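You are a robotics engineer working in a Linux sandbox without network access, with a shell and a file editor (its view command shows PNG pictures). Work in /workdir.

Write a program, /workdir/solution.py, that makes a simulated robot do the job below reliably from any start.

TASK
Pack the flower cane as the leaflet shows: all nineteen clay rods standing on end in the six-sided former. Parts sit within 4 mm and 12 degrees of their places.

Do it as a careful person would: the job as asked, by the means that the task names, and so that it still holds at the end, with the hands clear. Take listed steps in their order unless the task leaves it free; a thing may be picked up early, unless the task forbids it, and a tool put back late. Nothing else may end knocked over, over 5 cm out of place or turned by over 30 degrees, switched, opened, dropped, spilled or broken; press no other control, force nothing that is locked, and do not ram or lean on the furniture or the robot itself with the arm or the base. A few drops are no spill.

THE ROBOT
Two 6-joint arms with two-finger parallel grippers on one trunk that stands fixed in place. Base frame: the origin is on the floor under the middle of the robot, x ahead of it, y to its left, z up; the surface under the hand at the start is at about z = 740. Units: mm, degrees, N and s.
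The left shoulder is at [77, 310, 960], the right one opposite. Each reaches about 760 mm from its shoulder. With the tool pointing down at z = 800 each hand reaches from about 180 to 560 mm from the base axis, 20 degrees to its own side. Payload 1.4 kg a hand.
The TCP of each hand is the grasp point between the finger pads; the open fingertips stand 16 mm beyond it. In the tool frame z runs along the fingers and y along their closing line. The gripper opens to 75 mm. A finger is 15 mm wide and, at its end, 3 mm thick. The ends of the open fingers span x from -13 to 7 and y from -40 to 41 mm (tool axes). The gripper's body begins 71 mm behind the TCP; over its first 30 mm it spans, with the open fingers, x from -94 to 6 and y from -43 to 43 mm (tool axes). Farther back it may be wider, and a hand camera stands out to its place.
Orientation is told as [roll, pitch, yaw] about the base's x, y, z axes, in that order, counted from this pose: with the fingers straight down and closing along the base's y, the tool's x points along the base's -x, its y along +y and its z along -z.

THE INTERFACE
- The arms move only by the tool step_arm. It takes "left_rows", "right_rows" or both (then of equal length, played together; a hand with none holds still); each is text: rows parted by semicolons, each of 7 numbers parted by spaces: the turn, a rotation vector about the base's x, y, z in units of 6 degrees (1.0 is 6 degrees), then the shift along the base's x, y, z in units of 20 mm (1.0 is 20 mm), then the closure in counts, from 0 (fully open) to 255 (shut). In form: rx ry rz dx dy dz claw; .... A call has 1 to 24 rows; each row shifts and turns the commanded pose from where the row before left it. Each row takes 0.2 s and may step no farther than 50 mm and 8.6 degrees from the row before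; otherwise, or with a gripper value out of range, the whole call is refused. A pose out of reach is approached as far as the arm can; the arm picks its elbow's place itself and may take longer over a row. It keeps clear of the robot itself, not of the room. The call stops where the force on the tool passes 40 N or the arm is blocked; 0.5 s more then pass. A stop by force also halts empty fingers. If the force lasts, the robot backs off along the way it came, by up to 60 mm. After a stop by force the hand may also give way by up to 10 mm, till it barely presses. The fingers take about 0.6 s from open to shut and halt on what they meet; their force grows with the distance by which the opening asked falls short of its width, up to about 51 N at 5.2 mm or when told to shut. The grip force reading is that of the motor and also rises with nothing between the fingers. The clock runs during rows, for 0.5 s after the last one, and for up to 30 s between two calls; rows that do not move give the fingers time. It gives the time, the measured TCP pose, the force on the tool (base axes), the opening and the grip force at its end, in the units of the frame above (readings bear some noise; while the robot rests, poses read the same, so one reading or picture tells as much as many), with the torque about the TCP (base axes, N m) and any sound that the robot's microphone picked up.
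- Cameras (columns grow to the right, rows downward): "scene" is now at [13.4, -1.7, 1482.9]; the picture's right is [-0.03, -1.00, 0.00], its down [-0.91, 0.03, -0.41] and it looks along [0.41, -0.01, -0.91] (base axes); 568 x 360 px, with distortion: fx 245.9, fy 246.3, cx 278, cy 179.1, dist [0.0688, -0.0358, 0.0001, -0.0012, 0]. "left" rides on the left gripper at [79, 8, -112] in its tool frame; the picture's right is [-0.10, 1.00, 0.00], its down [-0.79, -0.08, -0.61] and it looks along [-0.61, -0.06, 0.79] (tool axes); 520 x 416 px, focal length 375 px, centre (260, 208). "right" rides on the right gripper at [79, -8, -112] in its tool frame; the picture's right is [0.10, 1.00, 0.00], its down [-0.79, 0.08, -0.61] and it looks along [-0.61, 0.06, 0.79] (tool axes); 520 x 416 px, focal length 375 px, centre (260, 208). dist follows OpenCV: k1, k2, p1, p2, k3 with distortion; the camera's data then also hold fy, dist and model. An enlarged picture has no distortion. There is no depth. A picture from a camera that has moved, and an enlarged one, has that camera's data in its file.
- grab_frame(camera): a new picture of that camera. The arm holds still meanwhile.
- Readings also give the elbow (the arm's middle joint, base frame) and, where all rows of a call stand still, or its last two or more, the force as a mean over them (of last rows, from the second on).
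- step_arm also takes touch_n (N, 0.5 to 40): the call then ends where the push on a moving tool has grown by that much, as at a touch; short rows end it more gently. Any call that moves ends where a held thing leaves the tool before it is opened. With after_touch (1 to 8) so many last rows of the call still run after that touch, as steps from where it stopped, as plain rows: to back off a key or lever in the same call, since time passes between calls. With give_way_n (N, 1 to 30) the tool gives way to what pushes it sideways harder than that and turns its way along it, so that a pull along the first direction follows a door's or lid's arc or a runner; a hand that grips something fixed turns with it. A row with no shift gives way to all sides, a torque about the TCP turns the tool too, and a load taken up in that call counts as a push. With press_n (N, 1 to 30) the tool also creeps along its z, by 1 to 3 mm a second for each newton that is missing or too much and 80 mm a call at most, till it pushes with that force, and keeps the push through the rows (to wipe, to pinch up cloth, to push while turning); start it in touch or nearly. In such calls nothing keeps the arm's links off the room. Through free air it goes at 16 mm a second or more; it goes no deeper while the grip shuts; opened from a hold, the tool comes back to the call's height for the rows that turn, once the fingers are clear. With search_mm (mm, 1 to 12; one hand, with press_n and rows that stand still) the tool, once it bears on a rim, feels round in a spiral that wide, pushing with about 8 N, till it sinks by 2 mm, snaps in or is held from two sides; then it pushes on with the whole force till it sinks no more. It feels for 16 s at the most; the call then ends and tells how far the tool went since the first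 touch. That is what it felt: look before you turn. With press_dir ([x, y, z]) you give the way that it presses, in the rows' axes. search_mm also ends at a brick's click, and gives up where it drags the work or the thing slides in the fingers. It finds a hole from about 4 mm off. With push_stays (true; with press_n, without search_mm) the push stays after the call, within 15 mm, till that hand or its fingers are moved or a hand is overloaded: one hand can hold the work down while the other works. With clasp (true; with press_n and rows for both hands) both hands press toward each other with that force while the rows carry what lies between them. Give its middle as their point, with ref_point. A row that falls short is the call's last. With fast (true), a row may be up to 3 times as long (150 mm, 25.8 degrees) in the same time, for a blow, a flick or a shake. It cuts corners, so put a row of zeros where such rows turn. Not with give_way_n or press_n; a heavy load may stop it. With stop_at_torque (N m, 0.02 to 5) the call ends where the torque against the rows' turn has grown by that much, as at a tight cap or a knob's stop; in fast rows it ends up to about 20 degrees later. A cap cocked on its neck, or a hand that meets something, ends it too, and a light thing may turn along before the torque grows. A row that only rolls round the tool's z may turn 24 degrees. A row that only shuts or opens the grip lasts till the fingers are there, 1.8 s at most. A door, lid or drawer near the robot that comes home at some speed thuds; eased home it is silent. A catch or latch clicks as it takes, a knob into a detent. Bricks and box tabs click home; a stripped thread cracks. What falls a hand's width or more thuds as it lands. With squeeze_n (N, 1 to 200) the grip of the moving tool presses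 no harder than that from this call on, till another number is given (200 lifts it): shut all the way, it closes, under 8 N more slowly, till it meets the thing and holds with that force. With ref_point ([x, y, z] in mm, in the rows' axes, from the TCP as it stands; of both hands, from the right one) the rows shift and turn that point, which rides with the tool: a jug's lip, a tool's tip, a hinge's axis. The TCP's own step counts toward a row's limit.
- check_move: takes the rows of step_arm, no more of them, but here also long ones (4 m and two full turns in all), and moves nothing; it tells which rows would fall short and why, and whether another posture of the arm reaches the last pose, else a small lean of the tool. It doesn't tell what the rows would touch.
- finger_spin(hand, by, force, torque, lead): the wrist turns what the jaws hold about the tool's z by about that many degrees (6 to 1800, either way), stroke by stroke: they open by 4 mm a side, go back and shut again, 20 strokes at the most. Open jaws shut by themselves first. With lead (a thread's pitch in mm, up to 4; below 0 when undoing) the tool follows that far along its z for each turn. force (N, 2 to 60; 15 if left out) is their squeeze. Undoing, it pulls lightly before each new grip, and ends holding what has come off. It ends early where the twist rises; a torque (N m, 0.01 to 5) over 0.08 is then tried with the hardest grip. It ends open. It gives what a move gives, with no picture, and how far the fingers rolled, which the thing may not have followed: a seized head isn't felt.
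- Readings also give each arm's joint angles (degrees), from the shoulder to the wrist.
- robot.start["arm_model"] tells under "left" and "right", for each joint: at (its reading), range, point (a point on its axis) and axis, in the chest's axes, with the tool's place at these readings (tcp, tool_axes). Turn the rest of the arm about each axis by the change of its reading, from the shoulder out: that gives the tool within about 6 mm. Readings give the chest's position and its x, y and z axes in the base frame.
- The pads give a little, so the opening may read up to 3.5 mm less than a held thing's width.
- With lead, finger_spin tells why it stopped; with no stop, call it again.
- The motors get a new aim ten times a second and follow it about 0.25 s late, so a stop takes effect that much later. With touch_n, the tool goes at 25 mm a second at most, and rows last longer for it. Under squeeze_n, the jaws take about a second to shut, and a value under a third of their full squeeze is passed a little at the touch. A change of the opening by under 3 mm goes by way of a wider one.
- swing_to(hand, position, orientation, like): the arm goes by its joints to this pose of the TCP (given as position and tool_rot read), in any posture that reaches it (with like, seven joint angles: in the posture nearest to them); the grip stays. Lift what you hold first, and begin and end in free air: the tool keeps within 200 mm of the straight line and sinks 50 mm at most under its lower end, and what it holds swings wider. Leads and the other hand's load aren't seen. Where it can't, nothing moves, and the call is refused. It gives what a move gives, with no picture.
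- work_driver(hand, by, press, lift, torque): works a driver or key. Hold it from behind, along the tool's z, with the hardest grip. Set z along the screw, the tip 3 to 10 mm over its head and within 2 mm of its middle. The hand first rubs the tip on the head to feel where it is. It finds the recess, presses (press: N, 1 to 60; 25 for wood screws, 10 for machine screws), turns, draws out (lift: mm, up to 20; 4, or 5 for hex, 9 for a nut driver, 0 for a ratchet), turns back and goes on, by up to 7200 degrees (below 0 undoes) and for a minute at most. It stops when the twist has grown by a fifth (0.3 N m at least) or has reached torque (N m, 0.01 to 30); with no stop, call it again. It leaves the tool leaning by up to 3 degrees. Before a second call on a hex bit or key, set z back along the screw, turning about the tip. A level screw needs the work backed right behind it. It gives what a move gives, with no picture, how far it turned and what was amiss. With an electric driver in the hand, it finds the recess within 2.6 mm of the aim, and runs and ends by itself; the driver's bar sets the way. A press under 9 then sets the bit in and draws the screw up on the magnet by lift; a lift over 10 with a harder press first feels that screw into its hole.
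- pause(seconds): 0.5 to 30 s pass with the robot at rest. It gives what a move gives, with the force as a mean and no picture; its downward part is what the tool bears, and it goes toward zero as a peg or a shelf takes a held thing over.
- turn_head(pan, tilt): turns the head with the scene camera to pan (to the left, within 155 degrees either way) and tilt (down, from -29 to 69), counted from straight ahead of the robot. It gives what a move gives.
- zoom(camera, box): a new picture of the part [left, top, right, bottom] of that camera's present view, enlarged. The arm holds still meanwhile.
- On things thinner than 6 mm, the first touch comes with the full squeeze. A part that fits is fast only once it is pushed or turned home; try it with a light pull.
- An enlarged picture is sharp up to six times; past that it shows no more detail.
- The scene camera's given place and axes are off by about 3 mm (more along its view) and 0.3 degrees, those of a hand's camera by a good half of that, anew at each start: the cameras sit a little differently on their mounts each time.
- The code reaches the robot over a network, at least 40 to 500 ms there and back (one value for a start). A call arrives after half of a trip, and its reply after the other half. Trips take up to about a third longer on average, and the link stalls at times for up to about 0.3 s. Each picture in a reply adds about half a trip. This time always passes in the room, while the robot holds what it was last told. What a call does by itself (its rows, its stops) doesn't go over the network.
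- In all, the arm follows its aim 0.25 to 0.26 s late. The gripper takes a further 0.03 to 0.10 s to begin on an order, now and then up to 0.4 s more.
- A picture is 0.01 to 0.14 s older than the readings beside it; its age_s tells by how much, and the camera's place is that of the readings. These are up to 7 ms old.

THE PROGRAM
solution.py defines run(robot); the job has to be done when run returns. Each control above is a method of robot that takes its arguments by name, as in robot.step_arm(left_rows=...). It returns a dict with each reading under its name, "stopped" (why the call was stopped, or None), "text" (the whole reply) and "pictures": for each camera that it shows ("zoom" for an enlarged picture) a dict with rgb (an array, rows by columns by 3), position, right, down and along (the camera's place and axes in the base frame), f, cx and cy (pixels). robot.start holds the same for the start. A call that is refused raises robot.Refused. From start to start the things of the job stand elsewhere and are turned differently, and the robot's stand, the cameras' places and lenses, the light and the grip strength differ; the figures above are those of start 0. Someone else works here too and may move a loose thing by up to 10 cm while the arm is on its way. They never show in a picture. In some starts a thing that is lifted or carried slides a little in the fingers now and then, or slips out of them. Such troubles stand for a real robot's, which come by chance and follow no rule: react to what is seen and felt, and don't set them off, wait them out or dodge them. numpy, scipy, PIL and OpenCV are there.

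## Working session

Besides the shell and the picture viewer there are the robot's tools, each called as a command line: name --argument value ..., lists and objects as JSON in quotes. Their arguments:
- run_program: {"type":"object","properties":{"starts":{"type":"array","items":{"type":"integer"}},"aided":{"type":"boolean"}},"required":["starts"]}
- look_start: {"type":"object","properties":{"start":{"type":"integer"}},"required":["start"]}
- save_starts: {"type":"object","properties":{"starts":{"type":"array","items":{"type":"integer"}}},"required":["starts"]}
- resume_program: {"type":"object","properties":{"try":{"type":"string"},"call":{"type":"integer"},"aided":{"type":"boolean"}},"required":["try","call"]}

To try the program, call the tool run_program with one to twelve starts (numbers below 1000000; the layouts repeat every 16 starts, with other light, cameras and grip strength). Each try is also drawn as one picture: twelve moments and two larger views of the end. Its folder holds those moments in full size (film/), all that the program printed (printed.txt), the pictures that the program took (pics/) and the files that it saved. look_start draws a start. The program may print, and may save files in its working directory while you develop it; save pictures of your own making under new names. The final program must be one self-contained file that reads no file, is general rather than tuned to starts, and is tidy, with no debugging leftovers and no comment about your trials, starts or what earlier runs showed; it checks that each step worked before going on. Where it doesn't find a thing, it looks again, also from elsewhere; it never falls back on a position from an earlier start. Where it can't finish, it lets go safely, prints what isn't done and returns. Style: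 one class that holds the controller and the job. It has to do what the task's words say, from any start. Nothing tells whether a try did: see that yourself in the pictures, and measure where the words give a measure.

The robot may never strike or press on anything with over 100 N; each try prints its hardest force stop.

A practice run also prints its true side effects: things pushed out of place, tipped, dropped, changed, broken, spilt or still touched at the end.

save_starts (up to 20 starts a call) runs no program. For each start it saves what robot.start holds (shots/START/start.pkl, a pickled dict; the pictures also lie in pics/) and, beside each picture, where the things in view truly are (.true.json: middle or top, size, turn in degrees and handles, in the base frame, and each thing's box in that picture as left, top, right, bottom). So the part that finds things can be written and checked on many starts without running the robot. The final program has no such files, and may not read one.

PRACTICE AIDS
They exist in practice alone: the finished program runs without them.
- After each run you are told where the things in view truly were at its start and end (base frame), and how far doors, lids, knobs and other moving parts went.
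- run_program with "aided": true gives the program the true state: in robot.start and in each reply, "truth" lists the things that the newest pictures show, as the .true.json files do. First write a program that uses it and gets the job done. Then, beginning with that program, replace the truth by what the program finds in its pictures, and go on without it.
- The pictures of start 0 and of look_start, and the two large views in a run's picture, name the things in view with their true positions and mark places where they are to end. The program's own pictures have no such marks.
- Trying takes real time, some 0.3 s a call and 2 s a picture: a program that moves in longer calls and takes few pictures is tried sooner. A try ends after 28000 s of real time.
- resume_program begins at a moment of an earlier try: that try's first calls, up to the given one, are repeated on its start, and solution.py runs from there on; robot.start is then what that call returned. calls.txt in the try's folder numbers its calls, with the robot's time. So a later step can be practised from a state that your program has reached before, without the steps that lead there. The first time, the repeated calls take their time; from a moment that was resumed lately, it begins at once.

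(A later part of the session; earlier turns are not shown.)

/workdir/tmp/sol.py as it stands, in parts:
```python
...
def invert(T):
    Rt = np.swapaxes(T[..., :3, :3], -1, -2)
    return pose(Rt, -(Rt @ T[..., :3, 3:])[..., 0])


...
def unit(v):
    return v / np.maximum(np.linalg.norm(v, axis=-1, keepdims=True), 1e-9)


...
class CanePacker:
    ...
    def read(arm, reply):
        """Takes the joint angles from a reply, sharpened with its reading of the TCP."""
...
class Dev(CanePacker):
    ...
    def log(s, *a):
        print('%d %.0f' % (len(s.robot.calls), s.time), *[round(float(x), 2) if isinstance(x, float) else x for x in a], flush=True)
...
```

```bash
cd /workdir && cat > tmp/t_rel.py <<'E'
import sys,glob,re
exec(open('tmp/sol.py').read())
for f in sorted(glob.glob('runs/%s*/log.pkl'%sys.argv[1])):
    st,calls,mv,sn=pickle.load(open(f,'rb'));S=[(n,pickle.loads(s)) for n,s in sn];print(f)
    txt=open(f[:-7]+'printed.txt').read()
    for m in re.finditer(r'^(\d+) \d+   release (\[.*?\]).*?placed (\w+) (-?\d+) (\[.*?\]) \d+ (\[.*?\])',txt,re.M|re.S):
        n=int(m[1])
        if m[3] in('filler','centre'):continue
        s=[s for k,s in S if k<n][-1];arm=[a for a in s['arms'] if a.held][0];g=invert(arm.held.pose)
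        front=-g[:3,0];P=lambda x:np.array(x.strip('[]').split(),float)
        tips=g[:3,3];fh=unit(front*[1,1,0])
        print('  %d %s %4s %s front %4.0f tilt %3.0f padoff %.1f depth %.1f rel'%(n,m[3],m[4],arm.side[0],np.degrees(np.arctan2(front[1],front[0])),np.degrees(np.arcsin(front[2])),tips@fh,17-tips[2]),P(m[2])[:3],'moved',(P(m[6])-P(m[2]))[:2],'sup %.2f'%P(m[5]).max())
E
python tmp/t_rel.py 020
```

```text
runs/020_start101/log.pkl
  258 leaf   60 r front  -90 tilt  10 padoff -0.3 depth 8.3 rel [ 0.29 -0.33 12.09] moved [0.01 0.06] sup 0.84
  287 leaf  -60 r front   90 tilt   5 padoff 0.6 depth 7.7 rel [ 0.26  0.27 10.11] moved [-1.77 -0.72] sup 0.28
  338 leaf    0 r front   89 tilt  10 padoff -0.6 depth 7.1 rel [ 0.48  0.22 10.03] moved [-0.95  0.61] sup 0.82
  367 leaf -120 l front   90 tilt  45 padoff 5.2 depth 5.2 rel [ 0.59 -0.04  9.89] moved [ 0.02 -0.02] sup 0.91
  395 leaf  180 l front   91 tilt  40 padoff 3.4 depth 5.8 rel [ 0.49 -0.57 11.03] moved [-0.2 -0.2] sup 0.96
  445 leaf  120 r front  -90 tilt   5 padoff 0.2 depth 7.5 rel [ 0.25 -0.79  9.01] moved [-0.41 -0.1 ] sup 0.97
  471 petal   90 r front  -90 tilt   3 padoff -0.4 depth 9.3 rel [ 1.01  0.33 11.21] moved [-0.13 -0.03] sup 0.92
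  497 petal   30 r front   90 tilt  -0 padoff -3.4 depth 7.9 rel [0.94 1.16 8.77] moved [-0.37 -0.36] sup 0.84
  522 petal  -30 r front   90 tilt  10 padoff 0.0 depth 7.2 rel [0.63 0.49 8.93] moved [-0.35  0.22] sup 0.61
  549 petal  -90 r front  153 tilt  19 padoff 1.5 depth 6.3 rel [1.57 0.36 9.27] moved [0.1  0.21] sup 0.19
  586 petal -150 r front  152 tilt  25 padoff 3.1 depth 6.6 rel [ 1.79 -0.3  11.48] moved [0.13 0.03] sup 0.79
  611 petal  150 r front  152 tilt  30 padoff 3.7 depth 6.3 rel [ 1.1   0.49 11.01] moved [0.8 0.1] sup 0.34
runs/020_start162/log.pkl
  216 leaf    0 r front   90 tilt  15 padoff 0.3 depth 7.5 rel [ 0.25 -0.66 11.49] moved [-1.22 -0.39] sup 0.98
  243 leaf   60 r front   90 tilt -19 padoff -5.9 depth 6.4 rel [ 0.59 -0.14 10.54] moved [-0.68 -0.13] sup 0.85
  267 leaf  -60 r front   90 tilt  10 padoff -0.2 depth 7.7 rel [ 0.65  0.24 10.57] moved [-0.56 -0.29] sup 0.82
  294 leaf -120 l front   90 tilt  40 padoff 3.5 depth 4.7 rel [ 0.64  0.42 10.96] moved [-3.01 -0.34] sup 0.86
  339 leaf  120 r front  -90 tilt  15 padoff 2.1 depth 6.4 rel [0.09 0.75 9.11] moved [-1.2  -0.15] sup 0.90
  374 leaf  180 l front   90 tilt  35 padoff 4.4 depth 5.7 rel [-0.1  -0.81 11.59] moved [-0.38  0.65] sup 1.00
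  402 petal   90 r front  -90 tilt   3 padoff -0.4 depth 9.5 rel [ 0.94  0.15 12.27] moved [-0.14  0.19] sup 0.88
  428 petal  150 r front -152 tilt  19 padoff 2.7 depth 5.7 rel [1.35 0.23 9.72] moved [0.31 0.37] sup 0.93
  477 petal   30 r front   90 tilt   0 padoff -1.8 depth 8.3 rel [ 1.05  0.76 10.07] moved [-2.59 -0.04] sup 0.25
  543 petal  -30 r front   90 tilt  10 padoff 0.1 depth 7.1 rel [ 1.14  0.2  10.62] moved [-0.47  0.19] sup 0.68
  567 petal  -90 r front  152 tilt  40 padoff 4.4 depth 4.7 rel [ 1.16  1.02 10.76] moved [-0.79 -0.27] sup 0.79
  598 petal -150 l front   90 tilt  35 padoff 3.2 depth 5.9 rel [ 1.25 -1.89 10.56] moved [-0.34  0.37] sup 0.85
runs/020_start164/log.pkl
  251 leaf    0 l front   89 tilt -32 padoff -9.1 depth 5.4 rel [ 0.4   0.36 10.05] moved [-0.02 -0.53] sup 0.95
  276 leaf  180 l front   90 tilt  25 padoff 2.4 depth 5.4 rel [-0.12 -0.81  9.29] moved [-0.32 -0.3 ] sup 0.99
  301 leaf  -60 r front   89 tilt  30 padoff 2.2 depth 6.2 rel [ 0.87 -0.33 10.73] moved [-0.85  0.77] sup 0.90
  344 leaf   60 l front  -90 tilt  25 padoff 2.7 depth 5.6 rel [-0.02  0.63  8.27] moved [0.51 0.82] sup 0.92
  367 leaf -120 l front   90 tilt  30 padoff 1.8 depth 6.8 rel [-0.14  0.31 10.16] moved [-0.22 -0.46] sup 0.91
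  394 leaf  120 r front  -90 tilt  30 padoff 2.7 depth 2.4 rel [0.56 0.2  5.96] moved [ 0.11 -0.03] sup 0.85
  417 petal  -30 r front   90 tilt  35 padoff 3.3 depth 5.0 rel [ 0.88 -0.75 10.17] moved [-1.5   0.35] sup 1.00
  464 petal   30 l front  -89 tilt  35 padoff 3.7 depth 5.4 rel [ 1.43  0.42 10.01] moved [ 0.06 -0.27] sup 0.73
  506 petal   90 l front  -90 tilt  24 padoff 1.8 depth 6.3 rel [ 1.45  0.86 10.58] moved [0.13 0.37] sup 0.75
  537 petal  -90 l front   91 tilt  33 padoff 3.7 depth 1.2 rel [ 0.5  -1.21  6.17] moved [-3.45 -0.17] sup 0.24
  586 petal -150 l front   91 tilt  25 padoff 2.2 depth 6.0 rel [ 0.16 -1.87  9.9 ] moved [-0.24  0.62] sup 0.72
  628 petal  150 l front  152 tilt  24 padoff 2.3 depth 7.2 rel [ 1.1  -0.43 11.69] moved [-0.97  0.57] sup 0.83
runs/020_start171/log.pkl
  267 leaf   60 r front  -90 tilt  10 padoff -0.2 depth 7.9 rel [-0.16  0.68  9.63] moved [0.05 0.07] sup 0.85
  291 leaf  -60 r front   90 tilt   5 padoff -0.3 depth 10.1 rel [ 0.61 -0.27 12.7 ] moved [-1.51 -0.49] sup 0.85
  316 leaf    0 r front   90 tilt  10 padoff 0.8 depth 8.3 rel [-0.29  0.39 10.37] moved [ 0.01 -0.39] sup 0.82
```

```bash
cd /workdir && wc -l src/*.py && cat src/a_geo.py src/b_vis.py
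```

```text
  301 src/a_geo.py
  374 src/b_vis.py
  184 src/c_kin.py
  775 src/d_job.py
   60 src/z_dev.py
 1694 total
"""Packs the flower cane: six fillers, six leaves, six petals and the centre, on end in the former.

Units are mm and degrees. A pose is a 4 x 4 matrix. The hand frame has the tool's axes and its
origin midway between the fingertips.
"""
import itertools
import math
from types import SimpleNamespace as Record

import cv2
import numpy as np
from scipy.spatial import ConvexHull
from scipy.spatial.transform import Rotation

# ---------------------------------------------------------------- poses

UP = np.array([0., 0., 1.])


def pose(rotation=None, position=(0., 0., 0.)):
    rotation = np.eye(3) if rotation is None else np.asarray(rotation)
    T = np.zeros(np.broadcast_shapes(rotation.shape[:-2], np.shape(position)[:-1]) + (4, 4))
    T[..., :3, :3], T[..., :3, 3], T[..., 3, 3] = rotation, position, 1
    return T


def shift(x=0., y=0., z=0.):
    return pose(None, (x, y, z))


def spin(axis, degrees):
    """Rotation matrices about the x (0), y (1) or z (2) axis."""
    a = np.radians(degrees)
    i, j = (axis + 1) % 3, (axis + 2) % 3
    R = np.zeros(np.shape(a) + (3, 3))
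    R[..., axis, axis] = 1
    R[..., i, i] = R[..., j, j] = np.cos(a)
    R[..., j, i], R[..., i, j] = np.sin(a), -np.sin(a)
    return R


def turned(vector):
    return Rotation.from_rotvec(vector, degrees=True).as_matrix()


def turn_of(R):
    return Rotation.from_matrix(R).as_rotvec(degrees=True)


def invert(T):
    Rt = np.swapaxes(T[..., :3, :3], -1, -2)
    return pose(Rt, -(Rt @ T[..., :3, 3:])[..., 0])


def carry(T, points):
    return points @ np.swapaxes(T[..., :3, :3], -1, -2) + (T[..., None, :3, 3] if T.ndim > 2 else T[:3, 3])


def difference(A, B):
    """The shift and the turn that take pose B to pose A."""
    return np.concatenate([A[..., :3, 3] - B[..., :3, 3],
                           turn_of(A[..., :3, :3] @ np.swapaxes(B[..., :3, :3], -1, -2))], -1)


def nudged(T, step):
    return pose(turned(step[..., 3:]) @ T[..., :3, :3], T[..., :3, 3] + step[..., :3])


def heading(T):
    return math.degrees(math.atan2(T[1, 0] - T[0, 1], T[0, 0] + T[1, 1]))


def unit(v):
    return v / np.maximum(np.linalg.norm(v, axis=-1, keepdims=True), 1e-9)


def apart(A, B):
    """Level distance between two poses."""
    return np.linalg.norm(A[..., :2, 3] - B[..., :2, 3], axis=-1)


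# ---------------------------------------------------------------- shapes

OUTLINE, CREASE, PRINT = range(3)
KINDS = ("filler", "leaf", "petal", "centre")
NO_CLAY = len(KINDS)
TABLE_Z, TILE_Z, FLOOR_Z = 740., 746., 748.
HALF, CHAMFER = 17., 1.2
WALL_INNER, WALL_OUTER, WALL_HEIGHT, PLATE = 45.2, 53.1, 15.85, 74.6


def normals(polygon):
    sides = np.roll(polygon, -1, 0) - polygon
    return unit(np.c_[sides[:, 1], -sides[:, 0]])


def inset(polygon, by):
    n = normals(polygon)
    m = np.roll(n, 1, 0)
    return polygon - by * (n + m) / (1 + (n * m).sum(1))[:, None]


def bevelled(polygon, by=.53):
    along = unit(np.roll(polygon, -1, 0) - polygon)
    return np.stack([polygon - by * np.roll(along, 1, 0), polygon + by * along], 1).reshape(-1, 2)


def mirrored(half):
    half = np.array(half, float)
    other = half[::-1] * [1, -1]
    return np.vstack([half, other[other[:, 1] != 0]])


def regular(radius, count):
    return radius * spin(2, np.arange(count) * 360 / count)[:, :2, 0]


def dotted(polygon, step):
    """Points all round a polygon."""
    return np.vstack([np.linspace(a, b, math.ceil(np.linalg.norm(b - a) / step), endpoint=False)
                      for a, b in zip(polygon, np.roll(polygon, -1, 0))])


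def at_height(polygon, z):
    return np.c_[polygon, np.full(len(polygon), z)]


def prism(polygon, low, high):
    return np.vstack([at_height(polygon, low), at_height(polygon, high)])


def box(low, high):
    return np.array(list(itertools.product(*zip(low, high))), float)


def faces(corners):
    planes = ConvexHull(corners).equations
    return planes[np.unique(planes.round(3), axis=0, return_index=True)[1]]


def edge_marks(a, b, face1, face2, side, sort, step, trim=0.):
    """Points on an edge. A row holds the point, the edge's direction, the normals of its two faces,
    the direction to its outer (or brighter) side, and its sort."""
    length = np.linalg.norm(b - a)
    count = max(1, round((length - 2 * trim) / step))
    spots = length / 2 + (np.arange(count) - (count - 1) / 2) * (length - 2 * trim) / count
    return [np.r_[a + unit(b - a) * s, unit(b - a), face1, face2, side, sort] for s in spots]


def shape(marks, solids, clay=NO_CLAY, **more):
    """A thing that can be tracked. Its marks also name their clay and the solid that they lie on."""
    tags = np.tile([clay, -1 if clay == NO_CLAY else 0], (len(marks), 1))
    return Record(marks=np.c_[np.array(marks), tags], solids=solids, **more)


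def former_shape():
    inner, outer = (regular(a / math.cos(math.pi / 6), 6) for a in (WALL_INNER, WALL_OUTER))
    h, c = WALL_HEIGHT, 1.5
    marks, solids = [], []
    for i in range(6):
        ends = [i, (i + 1) % 6]
        wall = np.vstack([outer[ends], inner[ends[::-1]]])
        solids.append(faces(np.vstack([prism(wall, 0, h - c), at_height(inset(wall, c), h)])))
        for ring, sign in ((outer, 1), (inner, -1)):
            n = sign * spin(2, 60 * i + 30)[:, 0]
            a, b = at_height(ring[ends], 0)
            slope, low, top = unit(n + UP), UP * (h - c), UP * h - n * c
            marks += edge_marks(a, b, n, -UP, n, OUTLINE, 2.5, 2)
            marks += edge_marks(a + low, b + low, n, slope, n, CREASE, 2.5, 2)
            marks += edge_marks(a + top, b + top, slope, UP, n, OUTLINE, 2.5, 3)
    w = PLATE - .3
    for R in spin(2, np.arange(4) * 90):
        marks += edge_marks(R @ [w, -w, -.3], R @ [w, w, -.3], R[:, 0], UP, R[:, 0], OUTLINE, 3, 4)
    return shape(marks, solids, skin=at_height(np.vstack([dotted(inner, 5), dotted(outer, 5)]), h))


def rod_shape(kind, section, grips, rests, lines=(), rings=()):
    """A rod about its middle, with +x outward in the cane. Lines (ends, half width) are dark, and rings
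    (middle, radius, +1 if bright inside) are printed on both ends. A grip is (closing direction, x, y,
    cost); a rest is the direction of a side that the rod can lie on."""
    waist, cap = section, inset(section, CHAMFER)
    if len(section) < 12:
        waist, cap = bevelled(waist), bevelled(cap)
    n = at_height(normals(waist), 0)
    marks = []
    for i, corner in enumerate(at_height(waist, 0)):
        reach = UP * (HALF - CHAMFER)
        marks += edge_marks(corner - reach, corner + reach, n[i - 1], n[i], n[i - 1] + n[i], OUTLINE, 1.8, .5)
    for end in (UP, -UP):
        low, top = at_height(waist, end[2] * (HALF - CHAMFER)), at_height(cap, end[2] * HALF)
        for i in range(len(waist)):
            j, slope = (i + 1) % len(waist), unit(n[i] + end)
            if np.linalg.norm(low[j] - low[i]) > 1.5:
                marks += edge_marks(low[i], low[j], n[i], slope, n[i] + slope, OUTLINE, 1.8, .3)
                marks += edge_marks(top[i], top[j], slope, end, slope + end, OUTLINE, 1.8, .3)
        for x0, y0, x1, y1, width in lines:
            for flip in (1, -1) if y1 else (1,):
                a, b = at_height([(x0, flip * y0), (x1, flip * y1)], end[2] * HALF)
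                for side in np.outer((1, -1), np.cross(UP, unit(b - a))):
                    marks += edge_marks(a + side * width, b + side * width, end, end, side, PRINT, 1.8)
        for x, y, radius, bright in rings:
            for R in spin(2, np.arange(12) * 30):
                point = [x, y, 0] + end * HALF + radius * R[:, 0]
                marks.append(np.r_[point, R[:, 1], end, end, -bright * R[:, 0], PRINT])
    corners = np.vstack([prism(waist, CHAMFER - HALF, HALF - CHAMFER), prism(cap, -HALF, HALF)])
    skin = np.vstack([at_height(dotted(waist, 4), z) for z in (-HALF, -6, 6, HALF)] + [prism(.4 * section, -HALF, HALF)])
    return shape(marks, [faces(prism(section, -HALF, HALF))], KINDS.index(kind),
                 section=waist, corners=corners, skin=skin, grips=grips, rests=rests)


FORMER = former_shape()
RODS = {
    "filler": rod_shape(
        "filler", mirrored([(7.21, 22.72), (-7.21, 6.39)]),
        grips=[(0, 0, 0, 0), (90, 6.8, 0, 3)], rests=[0, 180, 138.6, -138.6],
        rings=[(3.14, 9.05, 2.04, 1), (3.14, -9.05, 2.04, 1), (-2.01, 0, 2.04, 1)]),
    "leaf": rod_shape(
        "leaf", mirrored([(13.47, 1.954), (-7.56, 9.02), (-13.47, 0)]),
        grips=[(0, 0, 0, 0), (71.4, -4, -.8, .3), (-71.4, -4, .8, .3)], rests=[71.4, -71.4, 146.8, -146.8],
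        lines=[(-9, 0, 10.5, 0, .42)] + [(5.389 * k - 9.97, 1.2, 5.389 * k - 10.755 + .655 * y, y, .337)
                                         for k, y in enumerate((6, 4.8, 3.4, 2.1))]),
    "petal": rod_shape(
        "petal", mirrored([(9.63, 6.31), (0.01, 11.15), (-9.63, 5.59)]),
        grips=[(0, 0, 0, 0), (61.6, 0, .2, .3), (-61.6, 0, -.2, .3)], rests=[0, 180, 63.3, -63.3, 120, -120],
        lines=[(-6.87, 0, 3.6, 0, .28), (-6.87, 1.7, 2.13, 3.05, .28), (-6.87, 3.5, .43, 6.08, .28)]),
    "centre": rod_shape(
        "centre", regular(9.66, 24),
        grips=[(a, 0, 0, 0) for a in range(0, 180, 15)], rests=[0],
        rings=[(0, 0, 2.65, -1), (0, 0, 5.37, 1), (0, 0, 7.27, -1)]),
}
END_OVER_END = pose(spin(0, 180))


def joined(parts):
    """One rigid shape from (shape, pose) pairs."""
    marks, solids = [], []
    for part, T in parts:
        m = part.marks.copy()
        m[:, :15] = (m[:, :15].reshape(-1, 3) @ T[:3, :3].T).reshape(-1, 15)
        m[:, :3] += T[:3, 3]
        m[m[:, 17] >= 0, 17] += len(solids)
        marks.append(m)
        solids += [planes @ invert(T) for planes in part.solids]
    return Record(marks=np.vstack(marks), solids=solids)


def resting(kind, side, yaw, x, y, ground):
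    """The pose of a rod that stands on end (side is None) or lies on the side in that direction."""
    R = spin(2, yaw) if side is None else spin(2, yaw) @ spin(1, 90) @ spin(2, -side)
    return pose(R, (x, y, ground - (RODS[kind].corners @ R[2]).min()))


def stands(T):
    return abs(T[2, 2]) > .9


# The hand: the pad's outline (x, z), and the convex pieces of a finger, the body and the camera.
PAD = np.array([(5.5, 0), (-5.5, 0), (-16.7, -13.4), (-23.3, -26), (7.4, -26)])
FINGER = [np.array([(x, y, z) for x, z in PAD for y in (0, 3.2 - .18 * z)]),
          np.vstack([box((-23.3, 0, -26), (7.4, 7.9, -26)), box((-41, 0, -58), (10, 28, -58))]),
          np.vstack([box((-41, 0, -58), (10, 28, -58)), box((-56, 0, -86), (10, 30, -86))])]
BODY = [box((-95, -45, -116), (8, 45, -84)), box((-95, -52, -220), (25, 52, -116))]
CAMERA = box((-24, -24, -30), (24, 24, 2))


def finger_corners(gap):
    return [(piece + [0, gap / 2, 0]) * [1, sign, 1] for piece in FINGER for sign in (1, -1)]


def fingers_shape(gap):
    """The edges that the dark fingertips show to the hand's camera."""
    edges = [((5.5, 0, 0), (-5.5, 0, 0), (0, -1, 0)), ((-5.5, 0, 0), (-16.7, 0, -13.4), (0, -1, 0)),
             ((5.5, 3.1, -1), (5, 7.6, -24), (0, 1, 0)), ((5.5, 0, 0), (5.5, 1, 0), (1, 0, 1))]
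    marks, facing = [], unit(np.array([1., 0, -1]))
    for sign, (a, b, side) in itertools.product((1, -1), np.array(edges, float)):
        flip, out = np.array([1, sign, 1]), np.array([0, gap / 2, 0])
        marks += edge_marks((a + out) * flip, (b + out) * flip, facing, facing, side * flip, PRINT, 1.5)
    return shape(marks, [])


def slot_poses():
    """Where each rod belongs in the former's frame, in the leaflet's order."""
    rings = (("filler", 37.5, 30, 6), ("leaf", 37.4, 0, 6), ("petal", 20.2, 30, 6), ("centre", 0, 0, 1))
    return [(kind, pose(spin(2, first + 60 * k)) @ shift(radius, 0, HALF))
            for kind, radius, first, count in rings for k in range(count)]


def room_around(kind, T, others, offsets):
    """The free play of an upright rod at T, shifted by each offset along its own x and y, among the
    other (kind, pose) rods and the walls. All poses are in the former's frame."""
    def outline(k, P):
        return carry(P, at_height(RODS[k].section, 0))[:, :2]

    own, moves = outline(kind, T), offsets @ T[:2, :2].T
    walls = normals(regular(1, 6))
    room = (WALL_INNER - (own @ walls.T).max(0) - moves @ walls.T).min(1)
    for other in itertools.starmap(outline, others):
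        sense = [np.sign(np.linalg.det([p[1] - p[0], p[2] - p[1]])) for p in (own, other)]
        axes = np.vstack([sense[0] * normals(own), -sense[1] * normals(other)])
        room = np.minimum(room, ((other @ axes.T).min(0) - (own @ axes.T).max(0) - moves @ axes.T).max(1))
    return room


# ---------------------------------------------------------------- pictures

def tints(colours):
    """Red over green and blue over green, in logarithms."""
    level = np.log(colours + 12.)
    return level[..., 0] - level[..., 1], level[..., 2] - level[..., 1]


def is_white(colours):
    red, blue = tints(colours)
    return (blue - red > -.27) & (colours[..., 1] > 85)


def is_wood(colours):
    red, blue = tints(colours)
    return (red > .07) & (red < .5) & (blue < -.17) & (blue > -.8) & (colours[..., 1] > 60)


def colour_gains(picture):
    """Channel gains that give the table's wood its usual tint."""
    colours = cv2.blur(picture["rgb"], (3, 3)).astype(float)
    wood = colours[is_wood(colours) & (colours[..., 1] > 100)]
    if len(wood) < 3000:
        return np.ones(3)
    red, blue = np.median(tints(wood), 1)
    return np.exp(np.clip([.16 - red, 0, -.33 - blue], -.07, .07) * [1, 1, .6])


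def clay_maps(image):
    """How surely each pixel shows each kind of clay, from 0 to 1."""
    red, blue = tints(image)
    margins = [np.minimum(np.minimum(-red - .05, blue + .1), blue - red - .1) / .07,
               np.minimum(np.minimum(-red - .12, -blue - .3), .65 * red - blue + .05) / .1,
               np.minimum(red - .05, blue + .3 * red - .1) / .09,
               np.minimum(red - .05, -.8 * red - blue - .5) / .15]
    return np.clip(.5 + np.stack(margins, -1) / 2, 0, 1).astype(np.float32)


def make_view(picture, gains):
    """A picture with its lens, its camera's pose, and the solids (camera frame) that block its sight."""
    u, _, vt = np.linalg.svd(np.array([picture["right"], picture["down"], picture["along"]]).T)
    image = cv2.GaussianBlur(np.float32(np.minimum(picture["rgb"] * gains, 255 * gains.min())), (0, 0), .6)
    return Record(pose=pose(u @ vt, picture["position"]), image=image, clay=clay_maps(image),
                  focal=np.array([picture["f"], picture.get("fy", picture["f"])]),
                  centre=np.array([picture["cx"], picture["cy"]]) - .5,
                  dist=np.array(picture.get("dist", np.zeros(5)), float),
                  size=np.array(image.shape[1::-1]), blockers=[], covered=np.zeros(image.shape[:2], np.uint8))


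def pixels(view, points):
    """Where points of the camera's frame show."""
    p = points[..., :2] / np.maximum(points[..., 2:], 1e-3)
< truncated lines 363-403 >
...ers):
    """Notes a convex solid (camera frame) that hides what lies behind it."""
    view.blockers.append(faces(corners))
    paint(view.covered, pixels(view, corners))


def hidden(planes, eye, points, margin):
    a = planes[:, :3] @ eye + planes[:, 3] - margin
    b = points @ planes[:, :3].T + planes[:, 3] - margin
    t = a / np.where(a == b, 1e-9, a - b)
    enters = np.where((a > 0) & (b <= 0), t, 0).max(1)
    leaves = np.where((a <= 0) & (b > 0), t, 1).min(1)
    return ~((a > 0) & (b > 0)).any(1) & (enters < leaves)


def visible_marks(view, thing, T, others=()):
    """The marks of a thing at T (camera frame) that can be seen past the other solids (same frame)."""
    m, eye = thing.marks, invert(T)[:3, 3]
    sight = unit(eye - m[:, :3])
    a, b = (sight * m[:, 6:9]).sum(1), (sight * m[:, 9:12]).sum(1)
    sharp = a * view.focal[0] / T[2, 3] > .9
    facing = np.select([m[:, 15] == OUTLINE, m[:, 15] == CREASE], [a * b < 0, np.maximum(a, b) > 0], (a > .25) & sharp)
    points = carry(T, m[:, :3])
    m = m[facing & (points[:, 2] > 20) & within(view, pixels(view, points), 4)]
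    for k, planes in enumerate(thing.solids):
        m = m[(m[:, 17] == k) | ~hidden(planes, eye, m[:, :3], -.05)]
    for planes, margin in [(p, .8) for p in view.blockers] + [(p, -.2) for p in others]:
        m = m[~hidden(planes, np.zeros(3), carry(T, m[:, :3]), margin)]
    return m


def projected(view, marks, T):
    """The marks' pixels, and the directions across them toward their outer side."""
    points = carry(T, marks[:, :3])
    spots = pixels(view, points)
    along, side = (pixels(view, points + .1 * marks[:, k:k + 3] @ T[:3, :3].T) - spots for k in (3, 12))
    across = unit(np.c_[along[:, 1], -along[:, 0]])
    return spots, across * np.where((across * side).sum(1) < 0, -1, 1)[:, None]


def profiles(image, spots, across, radius):
    line = spots[:, None] + np.arange(-radius, radius + 1)[:, None] * across[:, None]
    along = np.c_[-across[:, 1], across[:, 0]][:, None]
    return sum(sample(image, line + k * along) for k in (-1.2, 0, 1.2)) / 3


def find_edges(view, marks, spots, across, radius):
    """How far across each mark the nearest fitting edge lies, and how much it can be trusted."""
    colour = profiles(view.image, spots, across, radius + 2)
    slope = (colour[:, 2:] - colour[:, :-2]) / 2
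    is_print = marks[:, 15] == PRINT
    strength = np.where(is_print[:, None], slope.sum(2) / math.sqrt(3), np.linalg.norm(slope, axis=2))
    middle = strength[:, 1:-1]
    score = middle * ((middle >= strength[:, 2:]) & (middle > strength[:, :-2]))
    rows = np.flatnonzero((marks[:, 16] != NO_CLAY) & ~is_print)
    if len(rows):
        clay = profiles(view.clay, spots[rows], across[rows], radius + 3)[np.arange(len(rows)), :, np.int_(marks[rows, 16])]
        score[rows] *= clay[:, :-6] * (1 - clay[:, 6:])
    steps = np.arange(-radius, radius + 1)
    k = np.argmax(np.minimum(score, 25 + .3 * score) * np.exp(-.6 * (steps / radius) ** 2), 1)
    i = np.arange(len(k))
    a, b, c = strength[i, k], strength[i, k + 1], strength[i, k + 2]
    offset = steps[k] + np.clip(.5 * (a - c) / np.minimum(a - 2 * b + c, -1e-6), -1, 1)
    return offset, np.clip((score[i, k] - 2) / 10, 0, 1)


def firmness(mm, degrees):
    """The information matrix of a pose that is known to within these bounds."""
    return np.diag(1 / np.r_[np.ones(3) * mm, np.ones(3) * degrees] ** 2)


def both(R):
    return np.kron(np.eye(2), R)


def track(view, thing, T, prior, radii, others=(), anchor=None):
    """Fits a thing's pose to the picture's edges. The pose, and the prior information that ties it to the
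    anchor, are in the base frame. Gives the pose, the picture's information on it, and the share of
    the marks that were met."""
    back, axes = invert(view.pose), both(view.pose[:3, :3])
    T, anchor = back @ T, back @ (T if anchor is None else anchor)
    prior, others = axes.T @ prior @ axes, [planes @ view.pose for planes in others]
    for stage, radius in enumerate(radii):
        if stage in (0, len(radii) - 2):
            marks = visible_marks(view, thing, T, others)
        if len(marks) < 12:
            return Record(pose=view.pose @ T, information=np.zeros((6, 6)), support=0., count=0)
        spots, across = projected(view, marks, T)
        offset, trust = find_edges(view, marks, spots, across, radius)
        if radius > 1.2 * view.focal[0] / T[2, 3]:
            trust = trust * np.where((marks[:, 15] == PRINT) & (marks[:, 16] != NO_CLAY), .2, 1)
        found, lens = spots + offset[:, None] * across, across * view.focal
        for step in range(5):
            points = carry(T, marks[:, :3])
            gradient = np.c_[lens, -(lens * points[:, :2]).sum(1) / points[:, 2]] / points[:, 2:]
            J = np.c_[gradient, np.radians(np.cross(points - T[:3, 3], gradient))]
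            miss = ((found - pixels(view, points)) * across).sum(1)
            scale = max(.45 * radius * .72 ** step, .4)
            weight = trust / (1 + (miss / scale) ** 2) ** 2 / (3 * scale ** 2)
            information = J.T @ (J * weight[:, None])
            T = nudged(T, np.linalg.solve(information + prior, J.T @ (weight * miss) + prior @ difference(anchor, T)))
    met = (np.abs(miss) < max(.8, .2 * view.focal[0] / T[2, 3])) & (trust > 0)
    return Record(pose=view.pose @ T, information=axes @ information @ axes.T, support=met.mean(), count=met.sum())


def slid_to(view, T, pixel):
    """A pose (camera frame) swung about the camera so that its origin shows at the pixel."""
    axis = np.cross(unit(T[:3, 3]), ray(view, pixel))
    return pose(turned(np.degrees(axis))) @ T


def spot_former(view):
    """Finds the bright hexagon on its dark plate in a view of the whole table."""
    xs, ys = np.arange(200, 760, 2.), np.arange(-450, 450, 2.)
    grid = np.stack(np.meshgrid(xs, ys, [FLOOR_Z + 12], indexing="ij"), -1)[:, :, 0]
    level = np.log(sample(view.image, shows(view, grid)).mean(2) + 10)
    patch = np.stack(np.meshgrid(*[np.arange(-88, 89, 2.)] * 2, indexing="ij"), -1)
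    found = []
    for yaw in range(-45, 45, 5):
        local = patch @ spin(2, yaw)[:2, :2]
        radius = (local @ normals(regular(1, 6)).T).max(2)
        wall, plate = (radius > 46) & (radius < 52), (radius > 58) & (np.abs(local).max(2) < 66)
        score = cv2.filter2D(level, -1, np.float32(wall / wall.sum() - plate / plate.sum()))
        i, j = np.unravel_index(score.argmax(), score.shape)
        found.append((score[i, j], pose(spin(2, yaw), (xs[i], ys[j], FLOOR_Z))))
    return max(found, key=lambda f: f[0])


def lock_on(view, thing, T, reach):
    """A first pose for tracking a thing that may show up to so many pixels from where it is expected."""
    level = np.log(view.image.mean(2) + 15)
    gx, gy = (cv2.GaussianBlur(cv2.Sobel(level, cv2.CV_32F, *d), (0, 0), 1.5) for d in ((1, 0), (0, 1)))
    T = invert(view.pose) @ T
    marks = visible_marks(view, thing, T)[::2]
    if len(marks) < 6:
        return view.pose @ T
    moves = np.stack(np.meshgrid(*[np.arange(-reach, reach + 1, 2.)] * 2), -1).reshape(-1, 1, 2)
    found = []
    for angle, scale in itertools.product(np.linspace(-1, 1, 7) * reach / 8, 1 + np.linspace(-1, 1, 3) * reach / 1000):
        guess = pose(turned(angle * T[:3, 2]) @ T[:3, :3], T[:3, 3] * scale)
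        spots, across = projected(view, marks, guess)
        slope = sum(sample(g, spots + moves, cv2.BORDER_CONSTANT) * n for g, n in zip((gx, gy), across.T))
        score = np.minimum(np.abs(slope), 1.2).mean(1)
        found.append((score.max(), slid_to(view, guess, pixels(view, guess[:3, 3]) + moves[score.argmax(), 0])))
    return view.pose @ max(found, key=lambda f: f[0])[1]


def clay_patch(view, kind):
    """+1 where the kind's clay shows, -1 where something else does, and 0 where the hand is in the way."""
    return (2 * view.clay[..., KINDS.index(kind)] - 1) * (1 - view.covered)


def match_outlines(view, evidence, kind, guesses, reach):
    """Slides each guess (base frame) by up to reach mm to where its silhouette takes in the most clay.
    Gives (area in mm2, share of the silhouette, pose), best first."""
    back = invert(view.pose)
    middle = (back @ guesses[0])[:3, 3]
    grain = .7 * view.focal[0] / middle[2]
    half, slack = 52, math.ceil(reach / .7)
    origin = pixels(view, middle)
    steps = np.arange(-half - slack, half + slack + 1) * grain
    patch = sample(cv2.blur(evidence, (math.ceil(grain) | 1,) * 2), origin + np.stack(np.meshgrid(steps, steps), -1),
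                   cv2.BORDER_CONSTANT)
    patch = cv2.morphologyEx(patch, cv2.MORPH_CLOSE, np.ones((3, 3)))
    moves = np.stack(np.meshgrid(*[np.arange(-slack, slack + 1)] * 2), -1)
    toll = np.where(np.linalg.norm(moves, axis=2) > slack, 1e4, 0)
    found = []
    for guess in guesses:
        T = back @ guess
        spots = (pixels(view, carry(T, RODS[kind].corners)) - origin) / grain + half
        inside = cv2.resize(paint(np.zeros((6 * half + 3,) * 2, np.float32), 3 * spots + 1), (2 * half + 1,) * 2,
                            interpolation=cv2.INTER_AREA)
        rim = cv2.dilate(inside, np.ones((5, 5))) - inside
        score = cv2.matchTemplate(patch, inside - .5 * rim, cv2.TM_CCORR) - .5 * rim.sum() - toll
        k = np.unravel_index(score.argmax(), score.shape)
        direction = ray(view, pixels(view, T[:3, 3]) + moves[k] * grain)
        T = pose(T[:3, :3], direction * T[2, 3] / direction[2])
        found.append((.49 * score[k], score[k] / inside.sum(), view.pose @ T))
    return sorted(found, key=lambda f: -f[0])


def pale_end(view, T):
    """How much paler a petal's end face is on its inner half than on its outer half."""
    z = HALF * np.sign((view.pose[:3, 3] - T[:3, 3]) @ T[:3, 2])
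    half = np.stack(np.meshgrid(np.linspace(3, 7.5, 6), np.linspace(-4.5, 4.5, 9), [z]), -1)[:, :, 0]
    spots = [shows(view, carry(T, half * [sign, 1, 1])) for sign in (-1, 1)]
    inner, outer = (np.log(sample(view.image, s)[..., 1].mean() + 12) for s in spots)
    return inner - outer


def rest_poses(kind, x, y, ground, lying=True):
    yaws = [0] if kind == "centre" else range(0, 360, 10)
    poses = [resting(kind, None, yaw, x, y, ground) for yaw in yaws]
    if lying:
        sides = [side for side in RODS[kind].rests if side >= 0]
        poses += [resting(kind, side, yaw, x, y, ground) for side in sides
                  for yaw in range(0, 180 if side in (0, 180) else 360, 12)]
    return poses


def ground_under(view, x, y):
    ring = at_height(regular(20, 24) + [x, y], TILE_Z)
    colours = sample(view.image, shows(view, ring)[None])
    return TILE_Z if is_white(colours).sum() > is_wood(colours).sum() else TABLE_Z


def spot_rods(view, kind, ignore):
    """The rods of one kind in an enlarged view of the table, as (fit, pose)."""
    evidence = np.where(ignore, -1, clay_patch(view, kind)).astype(np.float32)
    found = []
    for _ in range(14):
        blobs = cv2.morphologyEx(np.uint8(evidence > 0), cv2.MORPH_CLOSE, np.ones((3, 3)))
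        count, labels, stats, middles = cv2.connectedComponentsWithStats(blobs)
        if count < 2 or stats[1:, 4].max() < 60:
            break
        k = 1 + stats[1:, 4].argmax()
        x, y, _ = on_level(view, middles[k], TILE_Z + HALF)
        scale = view.focal[0] / carry(invert(view.pose), np.array([x, y, TILE_Z]))[2]
        corners = np.array([stats[k, :2], stats[k, :2] + stats[k, 2:4]])
        if not (150 < x < 800 and abs(y) < 750 and 200 < stats[k, 4] / scale ** 2 < 4500 and within(view, corners, 2).all()):
            evidence[labels == k] = -1
            continue
        ground = ground_under(view, x, y)
        x, y, _ = on_level(view, middles[k], ground + HALF - 3)
        guesses = rest_poses(kind, x, y, ground)
        ranked = match_outlines(view, evidence, kind, guesses, 6 + max(0, stats[k, 2:4].max() / scale - 45) / 2)
        bonus = [(.04 * stands(T) + (.25 * pale_end(view, T) if kind == "petal" and stands(T) else 0)) for _, _, T in ranked]
        best = int(np.argmax([area / ranked[0][0] + extra for (area, _, _), extra in zip(ranked, bonus)]))
        _, fit, T = ranked[best]
        height = ground - (RODS[kind].corners @ T[2, :3]).min()
        T[:3, 3] = on_level(view, shows(view, T[:3, 3]), height)
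        found.append((fit, T))
        taken = paint(np.zeros_like(blobs), shows(view, carry(T, RODS[kind].corners)))
        evidence[cv2.dilate(taken, np.ones((3, 3))) > 0] = -1
        if fit < .3:
            evidence[labels == k] = -1
    return found


def spot_leaflets(view):
    """The corners (base frame) of the white cards that lean back at the table's far side."""
    white = cv2.morphologyEx(np.uint8(is_white(view.image)), cv2.MORPH_OPEN, np.ones((2, 2)))
    cards = []
    for contour in cv2.findContours(white, cv2.RETR_EXTERNAL, cv2.CHAIN_APPROX_NONE)[0]:
        if cv2.contourArea(contour) < 2000:
            continue
        quad = cv2.approxPolyN(contour, 4)[0].astype(float)
        quad = quad[np.argsort(quad[:, 1])]
        feet = np.array([on_level(view, p, TABLE_Z + 1) for p in sorted(quad[2:], key=lambda p: p[0])])
        if not 480 < feet[:, 0].min() < 1000 or on_level(view, quad[:2].mean(0), TABLE_Z)[0] < feet[:, 0].mean() + 300:
            continue
        rise = 304 * (UP * math.cos(math.radians(26)) + np.cross(UP, unit(feet[1] - feet[0])) * math.sin(math.radians(26)))
        cards.append(np.vstack([feet, feet + rise]))
    return cards


def clutter_points(view, cards):
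    """Points on the leaflets and on the extruder's green barrel."""
    u, v = (a.reshape(-1, 1) for a in np.meshgrid(np.linspace(-.02, 1.02, 24), np.linspace(0, 1, 20)))
    points = [card[0] + u * (card[1] - card[0]) + v * (card[2] - card[0]) for card in cards]
    red, blue = tints(view.image)
    count, labels, stats, _ = cv2.connectedComponentsWithStats(np.uint8((red < -.3) & (blue < 0) & (blue > .75 * red)))
    for k in 1 + np.flatnonzero(stats[1:, 4] > 60):
        spots = np.argwhere(labels == k)[:, ::-1]
        feet = np.array([on_level(view, spot, TABLE_Z + 12) for spot in spots[::3]])
        foot = feet[np.linalg.norm(feet - view.pose[:3, 3], axis=1).argmin()]
        middle = foot[:2] + 12 * unit(foot[:2] - view.pose[:2, 3])
        points += [at_height(regular(20, 10) + middle, foot[2] + z) for z in range(10, 141, 13)]
    return np.vstack(points + [np.zeros((0, 3))])


def level_spots(view, former):
    """Places on the bare table between the arms where a rod can be stood."""
    spots = []
    for x, y in itertools.product(range(210, 480, 40), range(-280, 281, 40)):
        disc = np.vstack([at_height(regular(r, 16) + [x, y], TABLE_Z) for r in (6, 18, 30, 40)])
        clear = np.abs(carry(invert(former), np.array([x, y, FLOOR_Z]))).max() > PLATE + 45
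        if clear and is_wood(sample(view.image, shows(view, disc)[None])).all():
            spots.append(np.array([x, y, TABLE_Z]))
    return spots
```

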